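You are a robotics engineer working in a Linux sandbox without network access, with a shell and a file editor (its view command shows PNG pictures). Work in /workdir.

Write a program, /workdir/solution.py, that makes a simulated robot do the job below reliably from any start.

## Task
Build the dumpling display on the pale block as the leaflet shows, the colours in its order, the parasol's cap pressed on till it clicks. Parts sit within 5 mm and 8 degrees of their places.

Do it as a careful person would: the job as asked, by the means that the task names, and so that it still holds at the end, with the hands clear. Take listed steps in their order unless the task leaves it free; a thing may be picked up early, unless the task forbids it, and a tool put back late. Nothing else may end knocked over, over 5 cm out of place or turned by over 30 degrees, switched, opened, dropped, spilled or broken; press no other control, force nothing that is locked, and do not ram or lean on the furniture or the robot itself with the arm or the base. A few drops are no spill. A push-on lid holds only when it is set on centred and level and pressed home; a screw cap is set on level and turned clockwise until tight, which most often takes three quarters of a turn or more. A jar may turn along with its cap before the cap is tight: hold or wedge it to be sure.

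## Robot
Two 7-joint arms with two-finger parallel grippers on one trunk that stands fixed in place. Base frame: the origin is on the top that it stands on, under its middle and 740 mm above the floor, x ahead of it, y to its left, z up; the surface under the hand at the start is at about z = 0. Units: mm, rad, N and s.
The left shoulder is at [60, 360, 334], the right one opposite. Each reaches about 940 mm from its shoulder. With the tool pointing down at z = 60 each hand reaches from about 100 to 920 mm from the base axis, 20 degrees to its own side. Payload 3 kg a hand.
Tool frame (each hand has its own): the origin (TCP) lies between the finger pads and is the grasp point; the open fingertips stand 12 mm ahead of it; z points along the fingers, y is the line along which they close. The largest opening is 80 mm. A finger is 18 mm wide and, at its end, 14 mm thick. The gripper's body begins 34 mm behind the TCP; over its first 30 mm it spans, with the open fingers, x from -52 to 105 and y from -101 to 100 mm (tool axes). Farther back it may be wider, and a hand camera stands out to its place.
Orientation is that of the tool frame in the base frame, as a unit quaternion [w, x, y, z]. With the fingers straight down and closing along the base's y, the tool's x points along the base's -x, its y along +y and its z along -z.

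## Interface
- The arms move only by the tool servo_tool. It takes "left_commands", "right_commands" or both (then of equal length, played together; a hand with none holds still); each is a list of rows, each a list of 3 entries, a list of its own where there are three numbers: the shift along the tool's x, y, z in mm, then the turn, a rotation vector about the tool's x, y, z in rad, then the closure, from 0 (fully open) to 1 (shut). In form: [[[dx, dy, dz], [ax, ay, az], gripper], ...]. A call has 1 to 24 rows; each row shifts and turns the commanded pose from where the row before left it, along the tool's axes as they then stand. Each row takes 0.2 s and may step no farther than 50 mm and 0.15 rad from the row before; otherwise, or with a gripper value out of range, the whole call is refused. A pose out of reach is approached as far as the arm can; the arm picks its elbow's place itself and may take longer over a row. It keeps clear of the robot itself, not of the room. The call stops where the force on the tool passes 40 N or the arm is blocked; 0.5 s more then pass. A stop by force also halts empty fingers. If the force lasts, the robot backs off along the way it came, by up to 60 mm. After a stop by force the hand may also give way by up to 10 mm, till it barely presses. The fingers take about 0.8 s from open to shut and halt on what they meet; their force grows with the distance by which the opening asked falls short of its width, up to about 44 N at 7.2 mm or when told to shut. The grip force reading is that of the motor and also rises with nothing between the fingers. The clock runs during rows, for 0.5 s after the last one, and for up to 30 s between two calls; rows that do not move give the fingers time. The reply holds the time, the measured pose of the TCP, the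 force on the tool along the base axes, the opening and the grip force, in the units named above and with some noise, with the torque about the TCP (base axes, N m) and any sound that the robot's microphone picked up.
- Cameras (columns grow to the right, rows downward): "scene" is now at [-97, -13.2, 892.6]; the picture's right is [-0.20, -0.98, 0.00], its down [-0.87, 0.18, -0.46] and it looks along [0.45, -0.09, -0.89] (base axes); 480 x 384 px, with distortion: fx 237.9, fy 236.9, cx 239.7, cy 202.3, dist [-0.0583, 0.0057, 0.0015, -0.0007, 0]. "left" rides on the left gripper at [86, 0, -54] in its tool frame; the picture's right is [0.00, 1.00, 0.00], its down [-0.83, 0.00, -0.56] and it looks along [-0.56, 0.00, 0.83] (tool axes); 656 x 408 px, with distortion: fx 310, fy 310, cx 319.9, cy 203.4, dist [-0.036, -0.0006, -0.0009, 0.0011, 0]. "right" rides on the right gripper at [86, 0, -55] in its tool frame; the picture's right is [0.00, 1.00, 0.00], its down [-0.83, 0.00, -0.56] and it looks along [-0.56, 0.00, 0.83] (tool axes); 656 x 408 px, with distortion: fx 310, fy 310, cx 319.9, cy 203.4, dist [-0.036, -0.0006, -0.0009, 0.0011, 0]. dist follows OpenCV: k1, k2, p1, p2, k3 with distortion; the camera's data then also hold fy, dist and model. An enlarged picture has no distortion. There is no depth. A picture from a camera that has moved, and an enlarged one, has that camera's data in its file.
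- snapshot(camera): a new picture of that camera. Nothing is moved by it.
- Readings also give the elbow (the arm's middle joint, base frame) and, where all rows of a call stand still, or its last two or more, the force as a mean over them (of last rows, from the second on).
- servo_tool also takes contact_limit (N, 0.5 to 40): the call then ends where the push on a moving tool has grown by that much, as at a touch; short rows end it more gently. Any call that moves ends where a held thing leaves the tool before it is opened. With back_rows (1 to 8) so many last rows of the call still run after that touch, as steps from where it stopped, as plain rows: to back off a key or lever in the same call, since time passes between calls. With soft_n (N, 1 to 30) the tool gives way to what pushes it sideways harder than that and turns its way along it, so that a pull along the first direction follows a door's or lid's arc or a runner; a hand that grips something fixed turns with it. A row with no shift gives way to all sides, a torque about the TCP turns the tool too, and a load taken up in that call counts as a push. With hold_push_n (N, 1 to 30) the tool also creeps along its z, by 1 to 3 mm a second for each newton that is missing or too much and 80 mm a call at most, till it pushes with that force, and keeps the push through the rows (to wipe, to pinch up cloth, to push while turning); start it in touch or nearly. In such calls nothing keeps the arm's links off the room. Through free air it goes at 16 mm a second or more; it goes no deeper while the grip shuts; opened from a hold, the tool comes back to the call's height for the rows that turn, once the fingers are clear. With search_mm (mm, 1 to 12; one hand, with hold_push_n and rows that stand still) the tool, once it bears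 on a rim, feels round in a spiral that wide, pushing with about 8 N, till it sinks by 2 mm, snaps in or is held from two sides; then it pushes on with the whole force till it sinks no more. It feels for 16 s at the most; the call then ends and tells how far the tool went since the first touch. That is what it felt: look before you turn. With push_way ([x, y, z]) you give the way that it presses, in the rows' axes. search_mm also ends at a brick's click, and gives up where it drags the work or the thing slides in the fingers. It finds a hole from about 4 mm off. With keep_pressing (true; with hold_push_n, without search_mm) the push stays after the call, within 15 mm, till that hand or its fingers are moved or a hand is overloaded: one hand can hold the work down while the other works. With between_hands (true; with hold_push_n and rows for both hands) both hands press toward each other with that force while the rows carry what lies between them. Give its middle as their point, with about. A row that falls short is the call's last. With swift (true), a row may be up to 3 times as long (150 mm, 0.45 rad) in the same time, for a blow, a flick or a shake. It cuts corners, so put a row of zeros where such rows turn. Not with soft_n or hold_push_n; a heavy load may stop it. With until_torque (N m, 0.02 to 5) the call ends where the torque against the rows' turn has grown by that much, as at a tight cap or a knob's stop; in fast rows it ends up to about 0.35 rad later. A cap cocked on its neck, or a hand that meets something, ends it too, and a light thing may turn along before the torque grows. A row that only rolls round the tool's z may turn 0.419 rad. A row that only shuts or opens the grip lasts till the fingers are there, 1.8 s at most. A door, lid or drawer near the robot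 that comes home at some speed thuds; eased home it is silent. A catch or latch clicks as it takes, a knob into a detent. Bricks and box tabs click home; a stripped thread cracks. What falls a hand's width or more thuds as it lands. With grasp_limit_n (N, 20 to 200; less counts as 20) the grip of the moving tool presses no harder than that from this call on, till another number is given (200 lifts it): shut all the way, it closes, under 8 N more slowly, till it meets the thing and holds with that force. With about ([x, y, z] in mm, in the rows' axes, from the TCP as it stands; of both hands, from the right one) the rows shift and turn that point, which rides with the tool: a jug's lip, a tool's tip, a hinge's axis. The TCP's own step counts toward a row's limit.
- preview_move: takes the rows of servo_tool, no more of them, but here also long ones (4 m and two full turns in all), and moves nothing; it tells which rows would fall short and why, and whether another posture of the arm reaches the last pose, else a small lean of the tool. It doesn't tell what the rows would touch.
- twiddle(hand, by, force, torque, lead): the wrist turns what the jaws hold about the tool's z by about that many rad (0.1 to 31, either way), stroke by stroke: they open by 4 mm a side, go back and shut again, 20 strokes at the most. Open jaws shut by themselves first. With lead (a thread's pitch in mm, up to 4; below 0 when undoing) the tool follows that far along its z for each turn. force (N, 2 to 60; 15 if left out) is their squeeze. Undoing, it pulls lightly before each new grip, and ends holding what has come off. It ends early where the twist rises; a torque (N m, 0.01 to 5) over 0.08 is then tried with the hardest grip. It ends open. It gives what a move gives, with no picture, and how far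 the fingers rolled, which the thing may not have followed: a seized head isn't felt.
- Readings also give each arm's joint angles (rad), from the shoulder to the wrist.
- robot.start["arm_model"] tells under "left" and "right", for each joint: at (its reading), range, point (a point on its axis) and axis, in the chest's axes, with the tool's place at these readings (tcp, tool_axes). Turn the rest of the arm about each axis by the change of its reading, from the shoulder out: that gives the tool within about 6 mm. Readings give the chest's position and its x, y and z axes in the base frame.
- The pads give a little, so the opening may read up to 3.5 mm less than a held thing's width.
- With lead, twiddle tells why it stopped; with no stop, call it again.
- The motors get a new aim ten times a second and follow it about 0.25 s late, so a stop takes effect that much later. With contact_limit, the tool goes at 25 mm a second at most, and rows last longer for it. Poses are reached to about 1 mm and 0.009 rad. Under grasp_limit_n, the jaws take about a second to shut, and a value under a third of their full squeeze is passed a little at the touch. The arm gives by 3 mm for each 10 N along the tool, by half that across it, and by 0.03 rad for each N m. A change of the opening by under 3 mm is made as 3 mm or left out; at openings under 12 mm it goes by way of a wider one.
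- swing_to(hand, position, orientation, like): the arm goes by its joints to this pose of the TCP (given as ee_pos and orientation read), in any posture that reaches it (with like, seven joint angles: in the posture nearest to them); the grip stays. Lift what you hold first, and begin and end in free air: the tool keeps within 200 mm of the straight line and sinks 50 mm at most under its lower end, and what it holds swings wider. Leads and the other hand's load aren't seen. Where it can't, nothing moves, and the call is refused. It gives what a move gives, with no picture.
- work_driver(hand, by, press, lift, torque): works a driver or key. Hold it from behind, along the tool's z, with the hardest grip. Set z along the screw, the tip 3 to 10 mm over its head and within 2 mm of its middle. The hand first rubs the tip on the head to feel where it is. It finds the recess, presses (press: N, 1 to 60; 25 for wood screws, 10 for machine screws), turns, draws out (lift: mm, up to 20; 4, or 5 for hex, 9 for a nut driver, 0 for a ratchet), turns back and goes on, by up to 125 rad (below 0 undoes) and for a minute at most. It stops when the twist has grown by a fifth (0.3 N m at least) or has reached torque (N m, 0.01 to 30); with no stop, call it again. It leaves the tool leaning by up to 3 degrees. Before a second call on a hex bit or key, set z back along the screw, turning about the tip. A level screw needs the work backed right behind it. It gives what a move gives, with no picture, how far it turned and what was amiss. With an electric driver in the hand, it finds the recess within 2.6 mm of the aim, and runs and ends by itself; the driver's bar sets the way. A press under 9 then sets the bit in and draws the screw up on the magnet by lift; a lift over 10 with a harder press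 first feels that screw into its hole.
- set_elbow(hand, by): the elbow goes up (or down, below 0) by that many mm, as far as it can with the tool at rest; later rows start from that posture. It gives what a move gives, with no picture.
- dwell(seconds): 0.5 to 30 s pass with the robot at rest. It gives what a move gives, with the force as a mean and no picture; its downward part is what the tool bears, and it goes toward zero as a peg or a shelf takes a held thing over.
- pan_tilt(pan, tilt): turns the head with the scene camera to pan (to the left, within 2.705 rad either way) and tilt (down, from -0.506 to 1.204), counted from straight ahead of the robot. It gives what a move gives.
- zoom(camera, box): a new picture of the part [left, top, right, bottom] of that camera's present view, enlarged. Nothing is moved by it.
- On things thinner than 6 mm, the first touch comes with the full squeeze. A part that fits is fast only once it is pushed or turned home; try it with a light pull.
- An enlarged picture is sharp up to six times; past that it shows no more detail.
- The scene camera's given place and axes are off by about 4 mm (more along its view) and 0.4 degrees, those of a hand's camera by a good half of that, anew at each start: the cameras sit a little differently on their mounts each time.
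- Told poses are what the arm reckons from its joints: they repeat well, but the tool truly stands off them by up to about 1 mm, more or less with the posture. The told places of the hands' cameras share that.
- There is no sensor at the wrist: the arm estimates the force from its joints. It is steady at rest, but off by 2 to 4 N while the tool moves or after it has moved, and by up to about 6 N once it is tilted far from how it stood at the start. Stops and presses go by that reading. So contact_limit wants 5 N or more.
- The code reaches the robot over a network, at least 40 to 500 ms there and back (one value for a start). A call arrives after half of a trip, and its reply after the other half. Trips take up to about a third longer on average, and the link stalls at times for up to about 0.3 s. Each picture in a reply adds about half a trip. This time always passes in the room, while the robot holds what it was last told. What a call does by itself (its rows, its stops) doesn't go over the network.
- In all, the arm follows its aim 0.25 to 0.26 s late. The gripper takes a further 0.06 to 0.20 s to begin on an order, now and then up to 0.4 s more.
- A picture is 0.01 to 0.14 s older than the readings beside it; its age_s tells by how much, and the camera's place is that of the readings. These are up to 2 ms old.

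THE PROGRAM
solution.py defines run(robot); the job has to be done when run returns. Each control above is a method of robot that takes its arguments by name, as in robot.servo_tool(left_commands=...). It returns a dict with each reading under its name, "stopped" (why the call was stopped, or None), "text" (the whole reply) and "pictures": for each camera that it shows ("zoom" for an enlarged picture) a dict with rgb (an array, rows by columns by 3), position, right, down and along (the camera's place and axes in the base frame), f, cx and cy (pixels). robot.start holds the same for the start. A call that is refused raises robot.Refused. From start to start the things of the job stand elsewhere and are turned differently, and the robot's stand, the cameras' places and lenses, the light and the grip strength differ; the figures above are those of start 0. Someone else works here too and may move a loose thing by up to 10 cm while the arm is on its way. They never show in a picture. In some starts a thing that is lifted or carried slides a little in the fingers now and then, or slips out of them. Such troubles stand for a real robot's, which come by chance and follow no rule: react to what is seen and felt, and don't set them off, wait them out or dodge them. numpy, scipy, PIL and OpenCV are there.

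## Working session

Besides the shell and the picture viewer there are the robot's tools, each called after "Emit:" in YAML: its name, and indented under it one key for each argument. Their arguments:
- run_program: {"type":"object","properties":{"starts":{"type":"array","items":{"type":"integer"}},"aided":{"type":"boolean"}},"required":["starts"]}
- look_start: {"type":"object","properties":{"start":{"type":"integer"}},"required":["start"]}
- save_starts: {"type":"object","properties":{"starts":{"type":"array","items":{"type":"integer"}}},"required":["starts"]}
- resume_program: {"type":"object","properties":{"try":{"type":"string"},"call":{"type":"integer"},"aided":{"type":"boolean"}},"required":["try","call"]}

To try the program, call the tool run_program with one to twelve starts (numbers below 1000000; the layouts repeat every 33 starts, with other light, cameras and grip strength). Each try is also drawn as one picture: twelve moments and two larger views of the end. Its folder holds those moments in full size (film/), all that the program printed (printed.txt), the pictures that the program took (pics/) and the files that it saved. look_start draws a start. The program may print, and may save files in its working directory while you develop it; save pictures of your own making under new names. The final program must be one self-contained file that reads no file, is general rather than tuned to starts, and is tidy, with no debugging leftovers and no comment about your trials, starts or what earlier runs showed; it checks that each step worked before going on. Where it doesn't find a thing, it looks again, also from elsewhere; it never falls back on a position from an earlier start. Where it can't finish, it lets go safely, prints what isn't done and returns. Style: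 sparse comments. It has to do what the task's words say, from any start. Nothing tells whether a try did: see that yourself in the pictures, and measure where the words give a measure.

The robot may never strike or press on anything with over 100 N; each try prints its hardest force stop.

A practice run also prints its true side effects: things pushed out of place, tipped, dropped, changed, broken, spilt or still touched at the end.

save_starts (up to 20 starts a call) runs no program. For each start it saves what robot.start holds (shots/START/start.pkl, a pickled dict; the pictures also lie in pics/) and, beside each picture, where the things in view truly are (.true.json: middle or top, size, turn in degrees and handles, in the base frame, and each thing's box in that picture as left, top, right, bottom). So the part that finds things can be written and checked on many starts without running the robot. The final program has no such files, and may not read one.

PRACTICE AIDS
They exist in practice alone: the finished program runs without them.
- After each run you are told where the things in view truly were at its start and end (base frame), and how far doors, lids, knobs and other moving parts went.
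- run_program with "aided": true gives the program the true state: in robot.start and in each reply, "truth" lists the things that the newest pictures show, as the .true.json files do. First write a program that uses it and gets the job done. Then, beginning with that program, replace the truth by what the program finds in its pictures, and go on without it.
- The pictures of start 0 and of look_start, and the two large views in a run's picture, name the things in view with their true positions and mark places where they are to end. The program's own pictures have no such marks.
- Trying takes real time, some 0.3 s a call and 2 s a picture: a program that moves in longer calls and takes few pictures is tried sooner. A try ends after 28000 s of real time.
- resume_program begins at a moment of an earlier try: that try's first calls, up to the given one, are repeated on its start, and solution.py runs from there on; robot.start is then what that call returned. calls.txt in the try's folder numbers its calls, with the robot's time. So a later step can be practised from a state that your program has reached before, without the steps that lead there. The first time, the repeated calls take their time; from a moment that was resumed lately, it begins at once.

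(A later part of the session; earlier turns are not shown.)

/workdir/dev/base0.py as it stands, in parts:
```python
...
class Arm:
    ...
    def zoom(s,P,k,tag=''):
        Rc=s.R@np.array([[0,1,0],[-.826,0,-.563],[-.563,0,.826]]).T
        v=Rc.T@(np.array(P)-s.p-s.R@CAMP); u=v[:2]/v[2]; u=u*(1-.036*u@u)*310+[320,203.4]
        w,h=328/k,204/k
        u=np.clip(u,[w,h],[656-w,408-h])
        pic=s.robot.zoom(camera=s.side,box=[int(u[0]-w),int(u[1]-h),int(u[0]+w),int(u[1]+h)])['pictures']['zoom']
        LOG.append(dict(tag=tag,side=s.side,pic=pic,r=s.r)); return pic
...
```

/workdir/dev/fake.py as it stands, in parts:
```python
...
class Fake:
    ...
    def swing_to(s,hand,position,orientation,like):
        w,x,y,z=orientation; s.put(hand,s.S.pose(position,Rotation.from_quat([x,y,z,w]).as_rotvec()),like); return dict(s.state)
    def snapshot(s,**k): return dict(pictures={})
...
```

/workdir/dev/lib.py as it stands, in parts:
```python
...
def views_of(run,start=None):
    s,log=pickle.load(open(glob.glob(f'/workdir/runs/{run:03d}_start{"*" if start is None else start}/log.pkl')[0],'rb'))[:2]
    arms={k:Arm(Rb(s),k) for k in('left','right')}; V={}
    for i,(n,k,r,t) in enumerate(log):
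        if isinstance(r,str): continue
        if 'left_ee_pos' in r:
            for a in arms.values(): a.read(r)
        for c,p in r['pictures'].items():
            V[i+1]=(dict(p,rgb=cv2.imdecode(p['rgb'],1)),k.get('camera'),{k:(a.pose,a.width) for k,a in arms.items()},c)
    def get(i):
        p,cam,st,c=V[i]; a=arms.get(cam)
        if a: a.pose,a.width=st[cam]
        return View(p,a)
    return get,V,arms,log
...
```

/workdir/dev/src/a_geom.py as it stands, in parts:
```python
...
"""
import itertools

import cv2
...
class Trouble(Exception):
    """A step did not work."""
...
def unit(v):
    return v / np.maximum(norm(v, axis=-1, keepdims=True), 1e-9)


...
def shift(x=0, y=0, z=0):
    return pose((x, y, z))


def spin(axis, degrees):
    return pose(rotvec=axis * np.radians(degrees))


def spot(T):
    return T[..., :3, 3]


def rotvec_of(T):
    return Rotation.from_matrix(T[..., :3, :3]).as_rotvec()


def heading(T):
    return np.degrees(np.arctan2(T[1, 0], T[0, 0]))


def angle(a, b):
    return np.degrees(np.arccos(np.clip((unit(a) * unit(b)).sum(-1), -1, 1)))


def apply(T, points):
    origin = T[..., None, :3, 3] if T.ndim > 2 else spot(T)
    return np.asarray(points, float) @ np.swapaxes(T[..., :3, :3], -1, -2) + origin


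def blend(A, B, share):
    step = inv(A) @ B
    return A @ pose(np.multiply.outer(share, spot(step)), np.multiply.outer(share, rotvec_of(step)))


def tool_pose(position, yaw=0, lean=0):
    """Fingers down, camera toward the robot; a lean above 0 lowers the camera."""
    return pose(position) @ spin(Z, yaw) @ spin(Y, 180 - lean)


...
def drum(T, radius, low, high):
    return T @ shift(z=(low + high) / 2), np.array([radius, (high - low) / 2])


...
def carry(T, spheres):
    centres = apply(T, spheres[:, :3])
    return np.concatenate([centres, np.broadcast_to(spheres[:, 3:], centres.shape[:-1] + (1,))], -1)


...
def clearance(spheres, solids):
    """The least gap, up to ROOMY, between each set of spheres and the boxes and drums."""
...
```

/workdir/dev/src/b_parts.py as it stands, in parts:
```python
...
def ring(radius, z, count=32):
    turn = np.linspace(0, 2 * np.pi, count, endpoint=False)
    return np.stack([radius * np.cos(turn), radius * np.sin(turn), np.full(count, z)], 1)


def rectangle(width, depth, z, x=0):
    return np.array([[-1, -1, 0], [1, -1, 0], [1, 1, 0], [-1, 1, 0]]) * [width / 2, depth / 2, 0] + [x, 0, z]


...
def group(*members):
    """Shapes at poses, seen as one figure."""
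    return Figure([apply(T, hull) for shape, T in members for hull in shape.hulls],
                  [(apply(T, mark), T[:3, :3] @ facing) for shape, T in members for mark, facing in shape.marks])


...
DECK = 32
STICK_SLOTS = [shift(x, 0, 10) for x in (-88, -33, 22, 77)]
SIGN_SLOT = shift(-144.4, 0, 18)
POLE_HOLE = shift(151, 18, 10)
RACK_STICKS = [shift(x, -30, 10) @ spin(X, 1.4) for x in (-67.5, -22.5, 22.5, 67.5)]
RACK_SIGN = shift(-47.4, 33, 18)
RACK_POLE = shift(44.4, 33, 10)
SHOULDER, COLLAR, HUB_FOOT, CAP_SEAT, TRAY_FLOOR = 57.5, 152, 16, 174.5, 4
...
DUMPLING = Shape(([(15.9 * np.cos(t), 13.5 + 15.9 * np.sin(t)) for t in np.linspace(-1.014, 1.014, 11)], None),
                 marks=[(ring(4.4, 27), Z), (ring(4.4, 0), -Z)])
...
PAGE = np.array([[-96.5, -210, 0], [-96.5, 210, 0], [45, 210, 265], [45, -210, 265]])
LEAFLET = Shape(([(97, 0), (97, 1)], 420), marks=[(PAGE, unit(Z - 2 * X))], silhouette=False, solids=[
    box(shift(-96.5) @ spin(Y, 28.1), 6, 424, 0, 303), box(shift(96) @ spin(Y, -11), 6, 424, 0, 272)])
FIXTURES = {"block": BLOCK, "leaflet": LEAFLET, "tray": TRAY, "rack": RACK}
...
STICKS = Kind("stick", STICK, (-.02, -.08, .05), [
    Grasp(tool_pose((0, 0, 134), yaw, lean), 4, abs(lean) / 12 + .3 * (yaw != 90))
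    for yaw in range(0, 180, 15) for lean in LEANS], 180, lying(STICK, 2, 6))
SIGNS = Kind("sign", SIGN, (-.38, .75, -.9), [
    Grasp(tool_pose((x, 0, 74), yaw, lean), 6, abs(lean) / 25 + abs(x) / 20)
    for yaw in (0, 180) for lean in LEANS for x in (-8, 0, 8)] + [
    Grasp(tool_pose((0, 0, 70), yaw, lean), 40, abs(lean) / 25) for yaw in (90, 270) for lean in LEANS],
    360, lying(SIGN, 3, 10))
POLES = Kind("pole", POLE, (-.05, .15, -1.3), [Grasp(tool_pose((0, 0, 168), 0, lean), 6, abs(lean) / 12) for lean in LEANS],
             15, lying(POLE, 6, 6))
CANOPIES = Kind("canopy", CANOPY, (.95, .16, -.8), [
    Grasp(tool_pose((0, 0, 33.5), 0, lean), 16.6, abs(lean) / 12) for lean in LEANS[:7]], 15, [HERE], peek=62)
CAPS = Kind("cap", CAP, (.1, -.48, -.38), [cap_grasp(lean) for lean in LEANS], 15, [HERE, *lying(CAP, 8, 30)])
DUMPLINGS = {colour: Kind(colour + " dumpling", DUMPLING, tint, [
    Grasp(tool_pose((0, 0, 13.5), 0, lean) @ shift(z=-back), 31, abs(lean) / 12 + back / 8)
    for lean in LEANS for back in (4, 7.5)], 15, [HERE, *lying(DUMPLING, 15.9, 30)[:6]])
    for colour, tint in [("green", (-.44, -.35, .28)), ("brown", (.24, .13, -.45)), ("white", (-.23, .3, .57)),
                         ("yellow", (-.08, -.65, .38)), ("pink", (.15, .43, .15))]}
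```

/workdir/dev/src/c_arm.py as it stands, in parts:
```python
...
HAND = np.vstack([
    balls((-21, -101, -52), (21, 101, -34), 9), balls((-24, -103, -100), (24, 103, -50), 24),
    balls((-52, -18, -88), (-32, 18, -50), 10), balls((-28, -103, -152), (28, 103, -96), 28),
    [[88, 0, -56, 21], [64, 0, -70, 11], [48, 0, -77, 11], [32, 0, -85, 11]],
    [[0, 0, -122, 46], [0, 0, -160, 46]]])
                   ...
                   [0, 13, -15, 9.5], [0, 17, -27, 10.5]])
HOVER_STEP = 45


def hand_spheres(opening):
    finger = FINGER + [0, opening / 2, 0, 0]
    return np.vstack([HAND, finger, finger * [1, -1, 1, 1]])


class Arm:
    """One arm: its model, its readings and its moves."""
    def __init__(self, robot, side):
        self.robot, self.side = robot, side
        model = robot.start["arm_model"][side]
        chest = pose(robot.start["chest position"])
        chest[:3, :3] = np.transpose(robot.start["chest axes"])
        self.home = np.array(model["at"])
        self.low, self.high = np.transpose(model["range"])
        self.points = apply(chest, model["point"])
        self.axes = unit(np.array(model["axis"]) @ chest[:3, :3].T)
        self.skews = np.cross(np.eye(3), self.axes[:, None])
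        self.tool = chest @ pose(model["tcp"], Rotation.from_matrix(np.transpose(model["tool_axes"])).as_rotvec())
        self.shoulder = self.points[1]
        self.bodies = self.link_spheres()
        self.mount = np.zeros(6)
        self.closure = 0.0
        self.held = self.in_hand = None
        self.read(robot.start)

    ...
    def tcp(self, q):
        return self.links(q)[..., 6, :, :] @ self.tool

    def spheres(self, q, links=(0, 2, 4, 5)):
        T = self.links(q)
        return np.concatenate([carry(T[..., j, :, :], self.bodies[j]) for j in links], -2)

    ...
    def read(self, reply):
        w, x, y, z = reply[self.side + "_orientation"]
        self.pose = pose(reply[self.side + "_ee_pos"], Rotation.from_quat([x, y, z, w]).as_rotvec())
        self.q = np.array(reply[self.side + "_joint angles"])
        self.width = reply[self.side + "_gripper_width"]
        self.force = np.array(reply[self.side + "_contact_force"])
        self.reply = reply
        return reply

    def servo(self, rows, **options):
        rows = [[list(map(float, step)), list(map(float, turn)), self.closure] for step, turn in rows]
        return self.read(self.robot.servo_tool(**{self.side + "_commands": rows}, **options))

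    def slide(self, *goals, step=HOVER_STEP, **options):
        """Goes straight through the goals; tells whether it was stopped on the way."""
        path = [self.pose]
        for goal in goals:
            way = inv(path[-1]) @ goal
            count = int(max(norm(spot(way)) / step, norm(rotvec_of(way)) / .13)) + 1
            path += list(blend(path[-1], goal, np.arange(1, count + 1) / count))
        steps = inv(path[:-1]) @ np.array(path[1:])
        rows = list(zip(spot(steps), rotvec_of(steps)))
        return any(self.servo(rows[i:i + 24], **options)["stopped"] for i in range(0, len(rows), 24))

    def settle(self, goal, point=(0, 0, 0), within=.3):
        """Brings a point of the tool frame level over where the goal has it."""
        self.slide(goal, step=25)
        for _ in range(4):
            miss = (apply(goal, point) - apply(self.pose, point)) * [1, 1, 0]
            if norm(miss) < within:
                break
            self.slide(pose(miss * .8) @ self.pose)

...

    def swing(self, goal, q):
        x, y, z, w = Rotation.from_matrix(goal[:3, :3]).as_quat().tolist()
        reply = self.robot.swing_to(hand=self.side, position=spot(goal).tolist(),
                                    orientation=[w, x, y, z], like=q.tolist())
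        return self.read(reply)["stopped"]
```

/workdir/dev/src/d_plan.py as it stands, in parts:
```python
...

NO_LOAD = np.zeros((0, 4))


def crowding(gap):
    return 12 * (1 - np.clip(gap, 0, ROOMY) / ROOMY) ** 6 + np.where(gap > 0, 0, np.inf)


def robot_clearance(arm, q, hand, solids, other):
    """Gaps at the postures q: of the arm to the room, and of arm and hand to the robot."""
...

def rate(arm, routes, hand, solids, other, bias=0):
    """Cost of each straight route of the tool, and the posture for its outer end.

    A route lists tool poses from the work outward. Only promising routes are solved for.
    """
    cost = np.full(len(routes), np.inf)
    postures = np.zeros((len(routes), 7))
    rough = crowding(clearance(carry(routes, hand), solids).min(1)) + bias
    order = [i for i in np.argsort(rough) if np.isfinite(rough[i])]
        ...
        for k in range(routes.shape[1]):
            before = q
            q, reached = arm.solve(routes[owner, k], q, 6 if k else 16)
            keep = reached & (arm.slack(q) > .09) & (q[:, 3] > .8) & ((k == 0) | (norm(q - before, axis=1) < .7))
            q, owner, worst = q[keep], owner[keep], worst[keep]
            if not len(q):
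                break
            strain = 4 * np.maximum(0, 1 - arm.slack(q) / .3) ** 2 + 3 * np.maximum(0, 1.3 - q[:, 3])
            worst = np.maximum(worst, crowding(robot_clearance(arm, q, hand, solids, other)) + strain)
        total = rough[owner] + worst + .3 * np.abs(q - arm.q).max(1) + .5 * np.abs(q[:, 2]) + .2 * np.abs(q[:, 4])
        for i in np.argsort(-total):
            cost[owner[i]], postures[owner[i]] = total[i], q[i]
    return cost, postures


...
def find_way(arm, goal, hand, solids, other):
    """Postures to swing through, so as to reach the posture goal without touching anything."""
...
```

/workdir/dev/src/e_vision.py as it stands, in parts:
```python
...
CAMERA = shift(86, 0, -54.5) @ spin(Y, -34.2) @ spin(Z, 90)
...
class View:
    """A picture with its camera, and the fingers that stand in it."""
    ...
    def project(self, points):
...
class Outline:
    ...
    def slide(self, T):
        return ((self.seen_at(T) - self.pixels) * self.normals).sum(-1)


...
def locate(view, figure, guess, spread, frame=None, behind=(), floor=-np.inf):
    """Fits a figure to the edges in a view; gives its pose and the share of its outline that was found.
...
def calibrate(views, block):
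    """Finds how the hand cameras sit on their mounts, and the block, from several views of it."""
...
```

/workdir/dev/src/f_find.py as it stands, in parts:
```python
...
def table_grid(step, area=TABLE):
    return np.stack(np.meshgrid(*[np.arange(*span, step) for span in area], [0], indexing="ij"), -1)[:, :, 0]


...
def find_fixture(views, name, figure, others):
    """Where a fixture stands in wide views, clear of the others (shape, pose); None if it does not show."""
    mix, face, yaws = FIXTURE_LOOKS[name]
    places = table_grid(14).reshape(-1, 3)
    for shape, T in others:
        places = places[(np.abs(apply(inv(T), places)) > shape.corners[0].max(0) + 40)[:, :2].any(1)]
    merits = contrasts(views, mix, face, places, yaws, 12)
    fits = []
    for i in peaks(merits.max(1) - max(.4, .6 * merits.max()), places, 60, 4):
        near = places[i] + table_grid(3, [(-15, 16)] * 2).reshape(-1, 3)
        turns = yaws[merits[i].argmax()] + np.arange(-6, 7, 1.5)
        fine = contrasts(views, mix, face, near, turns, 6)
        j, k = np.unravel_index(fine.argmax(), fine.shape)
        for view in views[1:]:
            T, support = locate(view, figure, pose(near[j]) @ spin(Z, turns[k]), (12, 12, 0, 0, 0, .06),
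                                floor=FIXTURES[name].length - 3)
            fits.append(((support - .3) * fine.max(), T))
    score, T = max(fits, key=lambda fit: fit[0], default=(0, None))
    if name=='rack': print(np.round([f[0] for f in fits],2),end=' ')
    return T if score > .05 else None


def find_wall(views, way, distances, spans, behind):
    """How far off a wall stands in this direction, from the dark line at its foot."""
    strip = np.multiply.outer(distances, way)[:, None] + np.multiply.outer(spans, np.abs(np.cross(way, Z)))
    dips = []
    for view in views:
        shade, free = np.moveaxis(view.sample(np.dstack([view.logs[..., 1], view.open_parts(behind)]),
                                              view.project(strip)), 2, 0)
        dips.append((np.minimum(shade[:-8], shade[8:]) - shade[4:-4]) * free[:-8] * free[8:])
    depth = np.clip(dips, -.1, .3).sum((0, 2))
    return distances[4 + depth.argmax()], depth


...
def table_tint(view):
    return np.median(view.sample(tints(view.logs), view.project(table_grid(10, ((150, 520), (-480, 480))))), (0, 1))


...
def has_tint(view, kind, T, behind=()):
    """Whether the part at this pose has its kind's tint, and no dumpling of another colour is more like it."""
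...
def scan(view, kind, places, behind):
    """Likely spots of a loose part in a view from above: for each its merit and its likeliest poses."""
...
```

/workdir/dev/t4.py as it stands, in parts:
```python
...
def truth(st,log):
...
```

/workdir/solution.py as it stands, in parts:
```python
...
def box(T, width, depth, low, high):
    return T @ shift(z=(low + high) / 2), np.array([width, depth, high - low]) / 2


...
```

View /tmp/a.png

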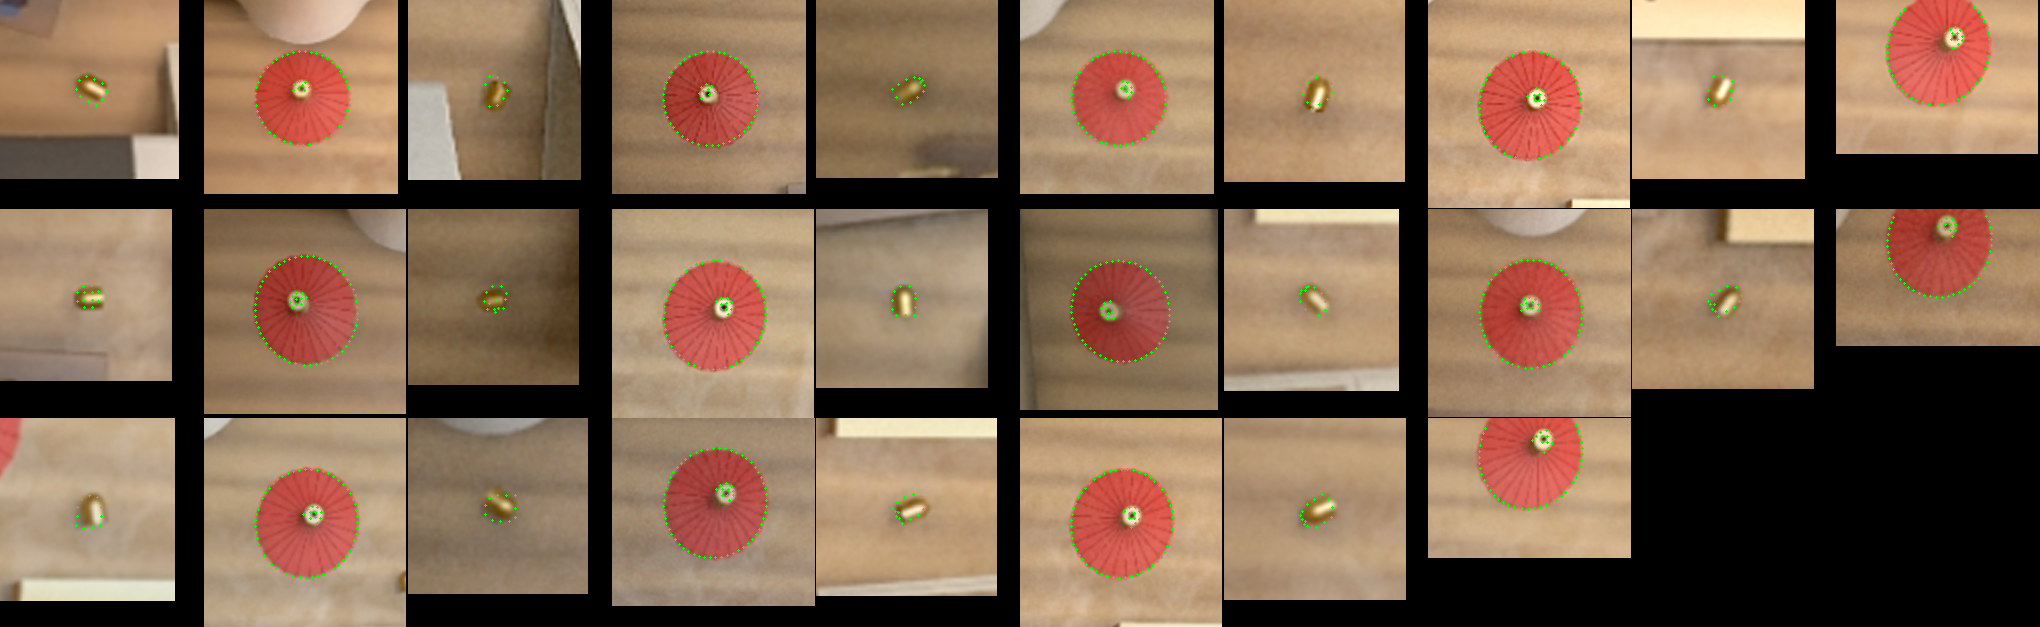

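```bash
cd /workdir; cat > dev/ed.py <<'E'
A,B,C,D,E_,F,G=[f'/workdir/dev/src/{n}.py' for n in 'a_geom b_parts c_arm d_plan e_vision f_find g_job'.split()]
def sub(f,a,b,new):
    s=open(f).read(); i=s.index(a); j=s.index(b,i) if b else len(s); open(f,'w').write(s[:i]+new+s[j:])
def rep(f,a,new):
    s=open(f).read(); assert a in s,(f,a); open(f,'w').write(s.replace(a,new))
E
python3 - <<'E'
from dev.ed import *
rep(F,"    if name=='rack': print(np.round([f[0] for f in fits],2),end=' ')\n","")
rep(F,"    return distances[4 + depth.argmax()], depth","    return distances[4 + depth.argmax()]")
rep(C,"HOVER_STEP = 45\n","")
rep(C,"step=HOVER_STEP","step=45")
rep(C,"        self.held = self.in_hand = None\n","        self.held = self.grasp = self.in_hand = self.parked = self.table_tint = None\n        self.sounds = []\n")
rep(C,"        self.force = np.array(reply[self.side + \"_contact_force\"])\n        self.reply = reply\n        return reply","        if \"heard\" in reply:\n            self.sounds.append(reply[\"heard\"])\n        return reply")
sub(C,"    def settle(","    def swing(",'''    def settle(self, goal, point, within):
        """Brings a point of the tool frame over where the goal has it, always from one side, as the joints stick."""
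        aim = goal
        for _ in range(4):
            aside = unit(np.cross(Z, spot(goal) - self.shoulder)) * 3 + Z * 6
            self.slide(pose(aside) @ aim, aim, step=20)
            miss = (apply(goal, point) - apply(self.pose, point)) * [1, 1, 0]
            if norm(miss) < within:
                break
            aim = pose(miss) @ self.pose

    def open(self, width):
        closure = float(np.clip(1 - width / 80, 0, 1))
        if closure != self.closure:
            self.closure = closure
            self.servo([(np.zeros(3), np.zeros(3))])

    def hand(self, opening=None):
        """Spheres, in the tool frame, for the hand and what it holds."""
        load = carry(self.in_hand, self.held.shape.spheres) if self.held else np.zeros((0, 4))
        return np.vstack([hand_spheres(self.width if opening is None else opening), load])

    def outline(self, q):
        return np.vstack([self.spheres(q), carry(self.tcp(q), hand_spheres(60))])

''')
sub(C,"        reply = self.robot.swing_to",None,'''        try:
            reply = self.robot.swing_to(hand=self.side, position=spot(goal).tolist(),
                                        orientation=[w, x, y, z], like=q.tolist())
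        except self.robot.Refused as refusal:
            raise Trouble(f"the {self.side} arm may not go there ({refusal})") from None
        if self.read(reply)["stopped"]:
            raise Trouble(f"the {self.side} arm was stopped on its way")


''')
rep(D,"NO_LOAD = np.zeros((0, 4))\n\n\n","")
sub(D,"def rate(","    order =",'''def tightness(routes, opening, solids, beside_fingers):
    """How crowded the hand is along each route of tool poses."""
    body, fingers = np.split(hand_spheres(opening), [len(HAND)])
    return (crowding(clearance(carry(routes, body), solids).min(1))
            + crowding(2.5 * clearance(carry(routes, fingers), beside_fingers).min(1)) / 2)


def rate(arm, routes, rough, solids, other):
    """Cost of each straight route of the tool, and the posture for its outer end.

    A route lists tool poses from the work outward. Only those with a low rough cost are solved for.
    """
    cost = np.full(len(routes), np.inf)
    postures = np.zeros((len(routes), 7))
''')
rep(D,"robot_clearance(arm, q, hand, solids, other)) + strain)","robot_clearance(arm, q, HAND, solids, other)) + strain)")
E
cat > dev/src/g_job.py <<'E'
# ---------------------------------------------------------------- the job

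HOVER = 55
SURE = .42
LOOKOUTS = [(400, 340, 600, -24), (470, 200, 540, -34), (330, 400, 480, -10)]
ROBOT = [box(shift(-30), 200, 130, 0, 1000), drum(shift(60, 360), 80, 0, 140), drum(shift(60, -360), 80, 0, 140)]


class Thing:
    """Its seat is its pose on its base, or on the table if it has none; without a seat it is held or lost."""

    def __init__(self, name, shape):
        self.name, self.shape = name, shape
        self.base = self.seat = None

    @property
    def pose(self):
        return self.base.pose @ self.seat if self.base else self.seat

    @pose.setter
    def pose(self, T):
        self.seat = inv(self.base.pose) @ T if self.base else T

    def hulls(self):
        return [apply(self.pose, corners) for corners in ([PAGE] if self.shape is LEAFLET else self.shape.corners)]


class Part(Thing):
    """A thing that belongs in the display, at its home: a base and a seat on it."""

    def __init__(self, kind, home, slot=None):
        super().__init__(kind.name, kind.shape)
        self.kind, self.home, self.slot = kind, home, slot
        self.base, self.seat = slot or (None, None)
        self.done = False
        self.failed = []


class Job:
    def __init__(self, robot):
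        self.robot = robot
        self.arms = [Arm(robot, side) for side in ("left", "right")]
        self.lenses = {arm: View(robot.start["pictures"][arm.side]) for arm in self.arms}
        self.room = [box(HERE, 4000, 4000, -100, 270), *ROBOT]
        self.walls = None
        self.fixtures = [Thing(name, shape) for name, shape in FIXTURES.items()]
        self.block, self.leaflet, self.tray, self.rack = self.fixtures
        sticks = [Part(STICKS, (self.block, seat), (self.rack, slot)) for seat, slot in zip(STICK_SLOTS, RACK_STICKS)]
        dumplings = [Part(DUMPLINGS[colour], (stick, shift(z=SHOULDER + DUMPLING.length * row)))
                     for row, colours in enumerate(ROWS) for stick, colour in zip(sticks, colours)]
        sign = Part(SIGNS, (self.block, SIGN_SLOT), (self.rack, RACK_SIGN))
        self.pole = Part(POLES, (self.block, POLE_HOLE), (self.rack, RACK_POLE))
        self.canopy = Part(CANOPIES, (self.pole, shift(z=COLLAR - HUB_FOOT)))
        self.cap = Part(CAPS, (self.pole, shift(z=CAP_SEAT)))
        self.parts = [*sticks, *dumplings, sign, self.pole, self.canopy, self.cap]

    # ---- what stands where

    def things(self):
        return [thing for thing in self.fixtures + self.parts
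                if thing.seat is not None and (thing.base is None or thing.base.seat is not None)]

    def riders(self, base):
        return [part for part in self.parts if part.base is base]

    def solids(self, but=()):
        return self.room + [(thing.pose @ T, half) for thing in self.things() if thing not in but
                            for T, half in thing.shape.solids]

    def other(self, arm):
        return self.arms[1 - self.arms.index(arm)]

    def ground(self, step):
        """Places where a loose part may rest: on the table, or on the tray, the block or the rack."""
        places = table_grid(step).reshape(-1, 3)
        places = places[(places[:, 0] < self.walls[0]) & (places[:, 1] > -self.walls[1])]
        for thing, height in (self.tray, TRAY_FLOOR), (self.block, DECK), (self.rack, DECK):
            places[(np.abs(apply(inv(thing.pose), places)) < thing.shape.corners[0].max(0))[:, :2].all(1), 2] = height
        return places

    # ---- looking

    def look(self, arm, points=None):
        """A picture from a hand camera, enlarged so as to just hold the points."""
        if points is None:
            return View(self.robot.snapshot(camera=arm.side)["pictures"][arm.side], arm)
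        lens = self.lenses[arm]
        lens.told = arm.pose @ CAMERA
        lens.place(arm.mount)
        pixels = np.clip(lens.project(points), 0, lens.size)
        half = lens.size * np.clip(((np.ptp(pixels, axis=0) + 36) / lens.size).max(), 1 / 6, 1) / 2
        middle = np.clip((pixels.min(0) + pixels.max(0)) / 2, half, lens.size - half)
        frame = np.r_[middle - half, middle + half].round().astype(int).tolist()
        return View(self.robot.zoom(camera=arm.side, box=frame)["pictures"]["zoom"], arm)

    def screens(self, view, things):
        """Hulls of the parts that may stand between the camera and these things."""
        def distance(thing):
            return norm(np.vstack(thing.hulls()) - view.eye, axis=1).min()

        arm, reach = view.arm, min(map(distance, things))
        held = [apply(view.tool @ arm.in_hand, hull) for hull in arm.held.shape.corners] if arm.held else []
        return held + [hull for part in self.things() if part in self.parts and part not in things
                       and (things[0] in self.fixtures or distance(part) < reach) and part is not things[0].base
                       for hull in part.hulls()]

    def fit(self, view, thing, about=None, slack=1):
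        """Where a view shows a thing that should be near its pose, and how surely."""
        T, figure, things, floor = thing.pose, thing.shape, [thing], -np.inf
        if thing in self.fixtures:
            frame, spread = pose(about), (3, 3, .2, 0, 0, .012)
        elif thing.base in self.fixtures:
            things += self.riders(thing)
            figure = group(*[(member.shape, inv(T) @ member.pose) for member in things])
            frame, spread, floor = T @ shift(z=11), (1.2, 1.2, .3, .02, .02, .02), DECK
        elif thing.base:
            frame, spread = T, (2, 2, 1.5, .02, .02, 0)
        else:
            yaw = 0 if T[2, 2] > .9 else min(.15, 4 / figure.length)
            frame, spread = pose(apply(T, Z * figure.length / 2)), (4, 4, .3, 0, 0, yaw)
        spread = np.multiply(spread, (slack, slack, 1, 1, 1, 1))
        return locate(view, figure, T, spread, frame, self.screens(view, things), floor)

    def refit(self, view, thing, about=None):
        T, support = self.fit(view, thing, about)
        if support < SURE:
            raise Trouble(f"the {thing.name} is not where it was")
        thing.pose = T

    def refit_held(self, view):
        """Measures how the part lies in the fingers; it may have slid."""
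        arm = view.arm
        snug, slid = (locate(view, arm.held.shape, view.tool @ arm.in_hand, spread, view.tool)
                      for spread in ((1.2, .7, 1, .006, .012, .015), (4, .8, 5, .008, .12, .04)))
        T, support = slid if slid[1] > snug[1] + .05 else snug
        if support > .3:
            arm.in_hand = inv(view.tool) @ T

    def overview(self, lookout):
        for arm in self.arms:
            arm.open(0)
            self.park(arm, lookout)
        views = [View(self.robot.snapshot(camera="scene")["pictures"]["scene"]), *map(self.look, self.arms)]
        for view in views[1:]:
            if view.arm.table_tint is None:
                view.arm.table_tint = table_tint(view)
        return views

    def find_fixtures(self, views):
        for k, thing in enumerate(self.fixtures):
            riders = [(part.shape, part.seat) for part in self.riders(thing) if thing is self.rack]
            others = [(other.shape, other.pose) for other in self.fixtures[:k] if other.seat is not None]
            T = find_fixture(views, thing.name, group((thing.shape, HERE), *riders), others)
            if T is not None and not (thing is self.block and thing.seat is not None and near(T, thing.pose, 8, 2)):
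                thing.pose = T
        if any(thing.seat is None for thing in self.fixtures):
            return False
        if not self.walls:
            behind, foot = self.leaflet.hulls(), self.leaflet.pose[0, 3]
            back = find_wall(views[1:], X, foot + np.arange(80, 260, 4), np.arange(-520, 520, 10), behind)
            side = find_wall(views[1:], -Y, np.arange(480, 800, 4), np.arange(150, 600, 10), behind)
            self.walls = back, side
            self.room = [box(HERE, 4000, 4000, -100, 0), box(shift(back + 195), 400, 4000, 0, 2000),
                         box(shift(0, -side - 195), 4000, 400, 0, 2000), *ROBOT]
        return True

    def find_seated(self, part):
        """Looks for a part at its home and in its slot of the rack."""
        for part.base, part.seat in filter(None, (part.home, part.slot)):
            for arm in self.arms if part.base.seat is not None else ():
                view = self.look(arm, np.vstack(part.hulls()))
                if self.fit(view, part, slack=2)[1] > SURE + .05 and (part.slot or has_tint(view, part.kind, part.pose)):
                    return
        part.base = part.seat = None

    def find_loose(self, views, parts):
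        """Scans the table for parts of one kind, and takes a close look at each likely spot."""
        kind, ground = parts[0].kind, self.ground(2.5)
        behind = [hull for thing in self.things() if thing.base or thing is self.leaflet for hull in thing.hulls()]
        spots = [(merit, poses, view.arm) for view in views for merit, poses in scan(view, kind, ground, behind)]
        middle, parts = Z * kind.shape.length / 2, list(parts)
        for _, poses, arm in sorted(spots, key=lambda found: -found[0])[:len(parts) + 6]:
            taken = [apply(part.pose, Z * part.shape.length / 2) for part in self.things() if part in self.parts]
            if not parts or norm(np.subtract(taken, apply(poses[0], middle)), axis=1).min() < 18:
                continue
            view = self.look(arm, apply(np.array(poses), np.vstack(kind.shape.corners)).reshape(-1, 3))
            fits = []
            for parts[0].seat in poses:
                T, support = self.fit(view, parts[0], slack=.6)
                fits.append((support + .04 * (T[2, 2] > .9 and kind is not CAPS), T))
            support, T = max(fits, key=lambda fit: fit[0])
            parts[0].seat = None
            if support > SURE and has_tint(view, kind, T):
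                parts.pop(0).seat = T

    def survey(self, needed):
        """Finds the fixtures and all loose parts anew, from other lookouts too while a needed part is missing."""
        for part in self.parts:
            if part.base is None:
                part.seat = None
        for lookout in LOOKOUTS:
            views = self.overview(lookout)
            self.find_fixtures(views)
            for part in needed:
                if part.seat is None and (part.slot or part.failed):
                    self.find_seated(part)
            missing = [part for part in self.parts if part.seat is None]
            for kind in dict.fromkeys(part.kind for part in missing):
                self.find_loose(views[1:], [part for part in missing if part.kind is kind])
            if all(part.seat is not None for part in needed):
                break

    def get_bearings(self):
        for arm in self.arms:
            arm.slide(shift(z=400 - arm.pose[2, 3]) @ arm.pose)
        if not any(self.find_fixtures(self.overview(lookout)) for lookout in LOOKOUTS):
            raise Trouble("block, leaflet, tray and rack are not all in sight")
        views = []
        for arm, side in zip(self.arms, (-1, 1)):
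            self.park(self.other(arm))
            arm.open(80)
            for sector in 110, 25, -60:
                goals = np.array([[tool_pose(apply(self.block.pose, (x, 0, DECK + 125)), side * (sector + turn))]
                                  for x in (-50, 0, 50) for turn in (0, -15, 15)])
                with contextlib.suppress(Trouble):
                    self.go(arm, goals, 80)
                    views.append(self.look(arm))
        self.block.pose = calibrate(views, self.block.pose)
        self.survey([part for part in self.parts if not part.slot])

    # ---- moving

    def go(self, arm, routes, opening, mates=()):
        """Takes the hand to the outer end of the best of these routes, and tells which that is."""
        solids, other = self.solids(), self.other(arm)
        rough = tightness(routes, opening, solids, self.solids(mates))
        cost, postures = rate(arm, routes, rough, solids, other.outline(other.q))
        best = cost.argmin()
        if not np.isfinite(cost[best]):
            raise Trouble(f"no room for the {arm.side} hand")
        way = find_way(arm, postures[best], arm.hand(), solids, other.outline(other.q))
        for q in way[:-1]:
            arm.swing(arm.tcp(q), q)
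        arm.swing(routes[best, -1], way[-1])
        return best

    def park(self, arm, lookout=LOOKOUTS[0]):
        x, y, z, lean = lookout
        goal = tool_pose((x, y * np.sign(arm.shoulder[1]), z), 0, lean)
        if not near(arm.pose, goal, 6, 3):
            self.go(arm, goal[None, None], arm.width)
        if arm.parked is None:
            arm.parked = arm.outline(arm.q)

    def taking(self, part, T, tool):
        """Routes to a part at the pose T, one for each of its turns, and what the fingers may touch."""
        return shift_all(z=[0, HOVER / 2, HOVER]) @ (T @ part.kind.turns @ tool)[:, None], [part]

    def entry(self, part, base, seat):
        """Where the part is let go, and how far above that it is clear of its base."""
        T = base.pose @ seat if base else seat
        if part.shape is DUMPLING and base:
            T = base.pose @ shift(z=max(seat[2, 3] + 3, LET_GO))
        return T, base.shape.length - (inv(base.pose) @ T)[2, 3] if base else 0

    def giving(self, part, base, seat, tool):
        """Routes to a seat, one for each turn of the part, and what the fingers may touch."""
        T, depth = self.entry(part, base, seat)
        goals = T @ part.kind.turns @ tool
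        routes = shift_all(z=np.array([0, .5, 1]) * (depth + 26)) @ goals[:, None]
        if part.kind.peek and base:
            routes = np.concatenate([routes, routes[:, -1:] @ shift(-part.kind.peek)], 1)
        return routes, [part, self.canopy, self.pole] if base is self.pole else [part]

    def choose(self, part, T, base, seat):
        """The cost, arm and grasp of the best way to bring a part from the pose T to a seat."""
        best = np.inf, None, None
        solids = self.solids([part])
        own = [(T @ piece, half) for piece, half in part.shape.solids]
        arms = sorted(self.arms, key=lambda arm: norm(spot(T) - arm.shoulder))
        options = [(grasp.bias + 2 * k + 4 * part.failed.count((arm, grasp)), arm, grasp)
                   for k, arm in enumerate(arms) for grasp in part.kind.grasps]
        for cost, arm, grasp in sorted(options, key=lambda option: option[0]):
            if cost > best[0] - 2:
                break
            legs = []
            for (routes, mates), room in ((self.taking(part, T, grasp.tool), solids + own),
                                          (self.giving(part, base, seat, grasp.tool), solids)):
                if cost < best[0] - 2:
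                    legs.append((routes, tightness(routes, grasp.opening, room, self.solids(mates)), room))
                    cost += legs[-1][1].min()
            for routes, rough, room in legs:
                cost += np.inf if cost >= best[0] - .5 else (
                    rate(arm, routes, rough - rough.min(), room, self.other(arm).parked)[0].min())
            if cost < best[0]:
                best = cost, arm, grasp
        return best

    # ---- handling parts

    def check_hold(self, arm):
        if arm.width < arm.grasp.width / 2:
            part, arm.held = arm.held, None
            raise Trouble(f"the {part.name} slipped out")

    def take(self, arm, part, grasp):
        arm.open(grasp.opening)
        for _ in range(3):
            planned = part.pose
            routes, mates = self.taking(part, planned, grasp.tool)
            turn = part.kind.turns[self.go(arm, routes, grasp.opening, mates)]
            around = spot(planned) + rectangle(130, 130, 22) if part.base else apply(planned, Z * 10) + ring(22, 0)
            view = self.look(arm, np.vstack([*part.hulls(), around]))
            if part.base:
                self.refit(view, part.base, spot(planned))
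            self.refit(view, part)
            if part.shape is DUMPLING and not has_tint(view, part.kind, part.pose):
                raise Trouble(f"this is no {part.name}")
            if near(planned @ turn @ grasp.tool, part.pose @ turn @ grasp.tool, 7, 8):
                break
        goal = part.pose @ turn @ grasp.tool
        arm.slide(shift(z=HOVER - 12) @ goal, goal, step=7, contact_limit=9)
        if arm.pose[2, 3] < goal[2, 3] + 3:
            arm.open(0)
        if not -3 < arm.width - grasp.width < 1.5:
            arm.open(grasp.opening)
            arm.slide(shift(z=HOVER) @ goal)
            raise Trouble(f"the fingers did not get the {part.name}")
        arm.held, arm.grasp, arm.in_hand = part, grasp, inv(arm.pose) @ part.pose @ turn
        part.base = part.seat = None
        arm.slide(*[shift(z=height) @ arm.pose for height in (6, 14, 28, HOVER)])
        self.check_hold(arm)

    def aim(self, arm, base, seat):
        """Hovers over a seat and measures; gives the tool's pose for letting go and the way up from there."""
        part = arm.held
        for _ in range(3):
            routes, mates = self.giving(part, base, seat, inv(arm.in_hand))
            self.check_hold(arm)
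            best = self.go(arm, routes, arm.grasp.opening, mates)
            self.check_hold(arm)
            T, depth = self.entry(part, base, seat)
            around = np.vstack(base.hulls()) if base in self.parts else spot(T) + rectangle(120, 120, depth)
            view = self.look(arm, np.vstack([apply(arm.pose @ arm.in_hand, np.vstack(part.shape.corners)), around]))
            self.refit_held(view)
            if base:
                self.refit(view, base, spot(T))
            T, depth = self.entry(part, base, seat)
            goal = T @ part.kind.turns[best] @ inv(arm.in_hand)
            if near(goal, routes[best, 0], 8, 5):
                break
        return goal, T[:3, 2] if base else Z, depth

    def give(self, arm, base, seat):
        part = arm.held
        for attempt in range(7):
            goal, up, depth = self.aim(arm, base, seat)
            turn = 2.4 * attempt
            goal = shift(*np.array([np.cos(turn), np.sin(turn)]) * .3 * max(0, attempt - 1)) @ goal
            arm.sounds.clear()
            arm.settle(pose(up * (depth + 6)) @ goal, spot(arm.in_hand), .8 if part.shape is DUMPLING else .3)
            self.check_hold(arm)
            seated = not (part.shape is DUMPLING and base)
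            arm.slide(pose(up * -3 * seated) @ goal, step=3 if seated else 5, contact_limit=8)
            self.check_hold(arm)
            if (spot(arm.pose) - spot(goal)) @ up < max(depth / 2, 4):
                break
            arm.slide(pose(up * (depth + 26)) @ goal)
        else:
            raise Trouble(f"the {part.name} does not go in")
        clicked = part is not self.cap or not base or self.press(arm, up)
        arm.open(arm.grasp.opening)
        arm.held, part.base, part.seat = None, base, seat
        arm.slide(pose(up * max(depth + 26, HOVER)) @ goal)
        if not clicked:
            raise Trouble("the cap did not click")

    def press(self, arm, up):
        for force in 20, 32:
            arm.slide(pose(up * -16) @ arm.pose, step=1.5, contact_limit=force)
            if arm.sounds:
                return True
        return False

    def confirm(self, arm, part):
        wanted = part.pose
        view = self.look(arm, np.vstack([*part.hulls(), spot(wanted) + ring(20, 0)]))
        T, support = self.fit(view, part)
        if support < SURE or norm(spot(T) - spot(wanted)) > 5 or angle(T[:3, 2], wanted[:3, 2]) > 6:
            raise Trouble(f"the {part.name} is not seen in its place")
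        if part.base in self.fixtures:
            part.pose = T

    def move(self, part, base, seat):
        _, arm, grasp = self.choose(part, part.pose, base, seat)
        if not arm:
            raise Trouble(f"there is no way to bring the {part.name} to its place")
        origin = part.base, part.seat
        try:
            self.park(self.other(arm))
            self.take(arm, part, grasp)
            self.give(arm, base, seat)
            self.confirm(arm, part)
        except Trouble:
            part.failed.append((arm, grasp))
            if arm.held:
                self.put_back(arm, *origin)
            part.base = part.seat = None
            raise

    def put_back(self, arm, base, seat):
        with contextlib.suppress(Trouble):
            self.give(arm, base, seat)
        if arm.held:
            self.set_down(arm)

    def free_places(self):
        """Places on the bare table, the roomiest first."""
        places = self.ground(40)
        places = places[(places[:, 0] > 180) & (np.abs(places[:, 1]) < 480)]
        room = sum(clearance(np.c_[places + Z * 20, np.full(len(places), radius)][:, None], self.solids()[1:])
                   for radius in (30, 60, 90))
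        return places[np.argsort(norm(places - [350, 0, 0], axis=1) / 20 - room)]

    def set_down(self, arm):
        part, held = arm.held, arm.pose @ arm.in_hand
        held[:3, 3] = 0
        lowest = min(apply(held, np.vstack(part.shape.corners))[:, 2].min(),
                     carry(held @ inv(arm.in_hand), hand_spheres(arm.width))[:, 2].min() - 10)
        for place in self.free_places()[:12]:
            if arm.held:
                with contextlib.suppress(Trouble):
                    self.give(arm, None, pose(place - Z * lowest) @ held)

    def restage(self, part, standing=()):
        """Lays a part where it is easily taken home from, once these other parts stand."""
        before = [(other.base, other.seat) for other in standing]
        for other in standing:
            other.base, other.seat = other.home
        stage = None
        if self.choose(part, part.pose, *part.home)[0] > (18 if standing else 99):
            stages = (pose(place) @ rest for place in self.free_places()[:18:3]
                      for rest in part.kind.rests[::max(1, len(part.kind.rests) // 6)]
                      if abs(rest[2, 2] - part.pose[2, 2]) < .5)
            stage = next((T for T in stages if self.choose(part, T, *part.home)[0] < 14), None)
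        for other, (other.base, other.seat) in zip(standing, before):
            pass
        if stage is not None:
            self.move(part, None, stage)

    def install(self, part):
        for _ in range(6):
            try:
                if part.seat is None:
                    self.survey([part])
                if part.seat is None:
                    break
                if part.base is not part.home[0]:
                    if part is self.pole and self.cap.seat is not None:
                        self.restage(self.cap, (self.pole, self.canopy))
                    self.move(part, *part.home)
                part.done = True
                return
            except Trouble as trouble:
                print(f"{part.name}: {trouble}")
        raise Trouble(f"the {part.name} could not be " + ("found" if part.seat is None else "put in its place"))

    def leave(self):
        for arm in self.arms:
            with contextlib.suppress(Trouble):
                if arm.held:
                    self.set_down(arm)
                self.park(arm)


def run(robot):
    job = Job(robot)
    try:
        job.get_bearings()
        for part in job.parts:
            job.install(part)
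    except (Trouble, robot.Refused) as trouble:
        print(f"Stopped: {trouble}. Not done:", ", ".join(part.name for part in job.parts if not part.done))
    job.leave()
E
python3 - <<'E'
from dev.ed import *
rep(A,"import itertools\n","import contextlib\nimport itertools\n")
rep(A,"def blend(",'''def near(A, B, distance, degrees):
    return norm(spot(A) - spot(B)) < distance and norm(rotvec_of(inv(A) @ B)) < np.radians(degrees)


def blend(''')
sub(A,"def heading(","def angle(","")
rep(G,"shift_all(z=[0, HOVER / 2, HOVER])","pose(np.outer([0, .5, 1], Z * HOVER))")
rep(G,"shift_all(z=np.array([0, .5, 1]) * (depth + 26))","pose(np.outer([0, .5, 1], Z * (depth + 26)))")
rep(G,"HOVER = 55\n","HOVER = 55\nLET_GO = 108\n")
E
cat > dev/t5.py <<'E'
# offline planning over surveyed layouts
import sys; sys.path.insert(0,'/workdir')
from dev.t4 import *
FF=pickle.load(open('/tmp/fix.pkl','rb'))
def job_for(st,run):
    get,V,arms,log=views_of(run,st); tr,th=truth(st,log); F=FF[st]
    r=Rb(pickle.load(open(f'shots/{st}/start.pkl','rb'))); j=Job(r)
    for a in j.arms: a.read([x for n,k,x,t in log if n=='swing_to'][-1]); a.parked=a.outline(a.q)
    for t in j.fixtures: t.seat=F[t.name]
    back=F['block'][0,3]+388; side=F['wall']; j.walls=back,side
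    j.room=[box(HERE,4000,4000,-100,0),box(shift(back+195),400,4000,0,2000),box(shift(0,-side-195),4000,400,0,2000),*ROBOT]
    B=[t for t in th if 'dump' in t['name']]
    for p in j.parts:
        if p.shape is DUMPLING: t=next(t for t in B if t['name']==p.name); B.remove(t); p.seat=shift(*t['centre'][:2],4)
    j.canopy.seat=F['canopy']; j.cap.seat=F['cap']
    if j.cap.seat[2,2]>.9: j.cap.seat=j.cap.seat@CAPS.rests[3]
    return j
def name(g): z=g.tool[:3,2]; return f"{np.degrees(np.arcsin(-g.tool[2,0])) if abs(z[2])>.01 else -90*np.sign(g.tool[2,0]):.0f}"+('e' if g.width==40 else '')
if __name__=='__main__':
  for st in map(int,sys.argv[1:]):
    j=job_for(st,14 if st<3 else 15); t0=time.time(); print(st,end=': ')
    for p in j.parts:
        Ts=[p.pose]+([p.pose@shift(z=10)@spin(Y,180)@shift(z=-10)] if p is j.cap else [])
        for T in Ts:
            c,a,g=j.choose(p,T,*p.home); print(f"{p.name[:2] if not p.shape is DUMPLING else ''}{a.side[0].upper() if a else '-'}{name(g) if g else ''}:{c:.0f}",end=' ')
        p.base,p.seat=p.home
    print(round(time.time()-t0),'s',flush=True)
E
(OMP_NUM_THREADS=1 python3 dev/t5.py 0 1 2 4 5 8 10 > /tmp/o1 2>&1 & OMP_NUM_THREADS=1 python3 dev/t5.py 11 14 17 20 26 28 30 > /tmp/o2 2>&1; wait); cat /tmp/o1 /tmp/o2
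```

```text
0: stR0:2 stR0:3 stR0:3 stR15:3 L0:5 L-15:4 L-15:4 R0:6 L0:3 L-15:4 L-15:4 L0:3 R0:5 R0:4 L0:3 L0:3 siR-45:4 poR0:2 caL30:6 caR60:6 ca-:inf 16 s
1: stR0:2 stR0:3 stR0:3 stR-15:3 L-15:4 L0:3 L0:3 R0:4 L0:3 L-15:4 L0:3 L-15:5 L0:5 L0:3 L0:4 L15:3 siR-45:4 poR0:1 caL15:5 ca-:inf ca-:inf 13 s
2: stR0:2 stR0:2 stR0:1 stR0:2 L-15:4 L-15:4 L0:5 R0:6 L0:3 L0:4 L-15:4 L0:3 R0:8 R0:4 L0:3 L0:3 siR15:5 poR0:2 caL0:3 caR-75:4 caR-75:7 15 s
4: stR0:2 stR0:2 stR0:3 stR0:2 L0:5 L-15:4 L0:4 L0:5 L0:3 L-15:4 L0:4 L0:6 R-30:7 R0:4 L0:2 L0:3 siR-45:4 poR0:1 caL0:3 caL-90:14 caL-90:12 18 s
5: stL0:3 stL0:4 stR-15:5 stR-15:5 L0:4 L0:4 L0:4 R0:5 L15:3 R0:4 L-15:4 L-15:5 R-30:10 R0:5 L0:4 L0:3 siR-45:4 poR-15:2 caR-15:3 ca-:inf ca-:inf 19 s
8: stR0:2 stR0:2 stR0:2 stR0:2 L-15:4 L0:3 L-15:4 L0:5 L0:3 R0:3 L-15:4 L-30:5 R0:6 L0:3 L0:3 L0:3 siR-45:4 poR0:2 caR-15:4 ca-:inf ca-:inf 17 s
10: stR-15:4 stR-15:4 stR-15:4 stR-15:3 L0:3 L0:3 L0:3 L-15:5 L0:3 L-15:4 L0:3 L0:3 L0:7 L0:3 L0:2 L0:3 siR-45:4 poR0:2 caL0:3 ca-:inf ca-:inf 14 s
11: stL0:5 stL15:5 stL15:7 stL15:7 L-15:5 L-15:5 L-30:5 L-45:8 L-15:4 L-15:6 L-30:5 L-15:5 R-30:9 R15:7 L-30:7 R0:3 siL45:7 poR-30:5 caR-30:4 caR75:5 caR-75:10 39 s
14: stL0:3 stL0:4 stR-15:5 stR-15:4 L-15:3 L0:2 L-15:4 R0:5 L0:3 L-15:3 L0:3 L0:3 R0:5 L0:3 L0:3 L0:3 siR-45:4 poR15:2 caL15:8 ca-:inf ca-:inf 17 s
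17: stR-30:4 stL0:4 stL0:3 stL0:4 L-15:5 L-15:4 L-15:4 R0:5 L15:3 L0:4 L-15:4 L-15:5 L-15:6 R-15:6 L0:4 L0:3 siR-45:4 poR-15:4 caR-15:4 ca-:inf ca-:inf 20 s
20: stR0:1 stR0:2 stR0:3 stR-15:3 L0:4 L-15:4 L-15:4 R0:4 L0:3 L-15:5 L0:4 L-15:5 R-30:8 R0:4 L0:3 L-15:4 siR-30:12 poR0:1 caL0:3 caR-75:4 ca-:inf 16 s
26: stR0:2 stR0:3 stR0:3 stR0:3 L-15:4 L-15:4 L0:4 R15:6 L0:3 L0:4 L-15:4 L0:4 L0:4 L-15:6 L0:4 L0:3 siR-45:4 poR0:1 caR-15:4 ca-:inf ca-:inf 16 s
28: stR-15:4 stR-15:3 stR0:3 stR0:2 L-15:4 L15:4 L0:4 R0:6 L0:3 L-15:5 L-15:4 L0:4 R-30:7 R0:4 L0:3 L0:3 siR-60e:3 poR0:1 caR-15:3 ca-:inf ca-:inf 19 s
30: stR0:1 stR0:3 stR-15:2 stL0:3 L-15:3 L0:3 L0:3 R0:6 L0:3 L0:4 L0:3 L0:3 L0:5 L0:3 L0:4 L0:3 siR-45:4 poR0:1 caR-15:4 ca-:inf ca-:inf 12 s
```

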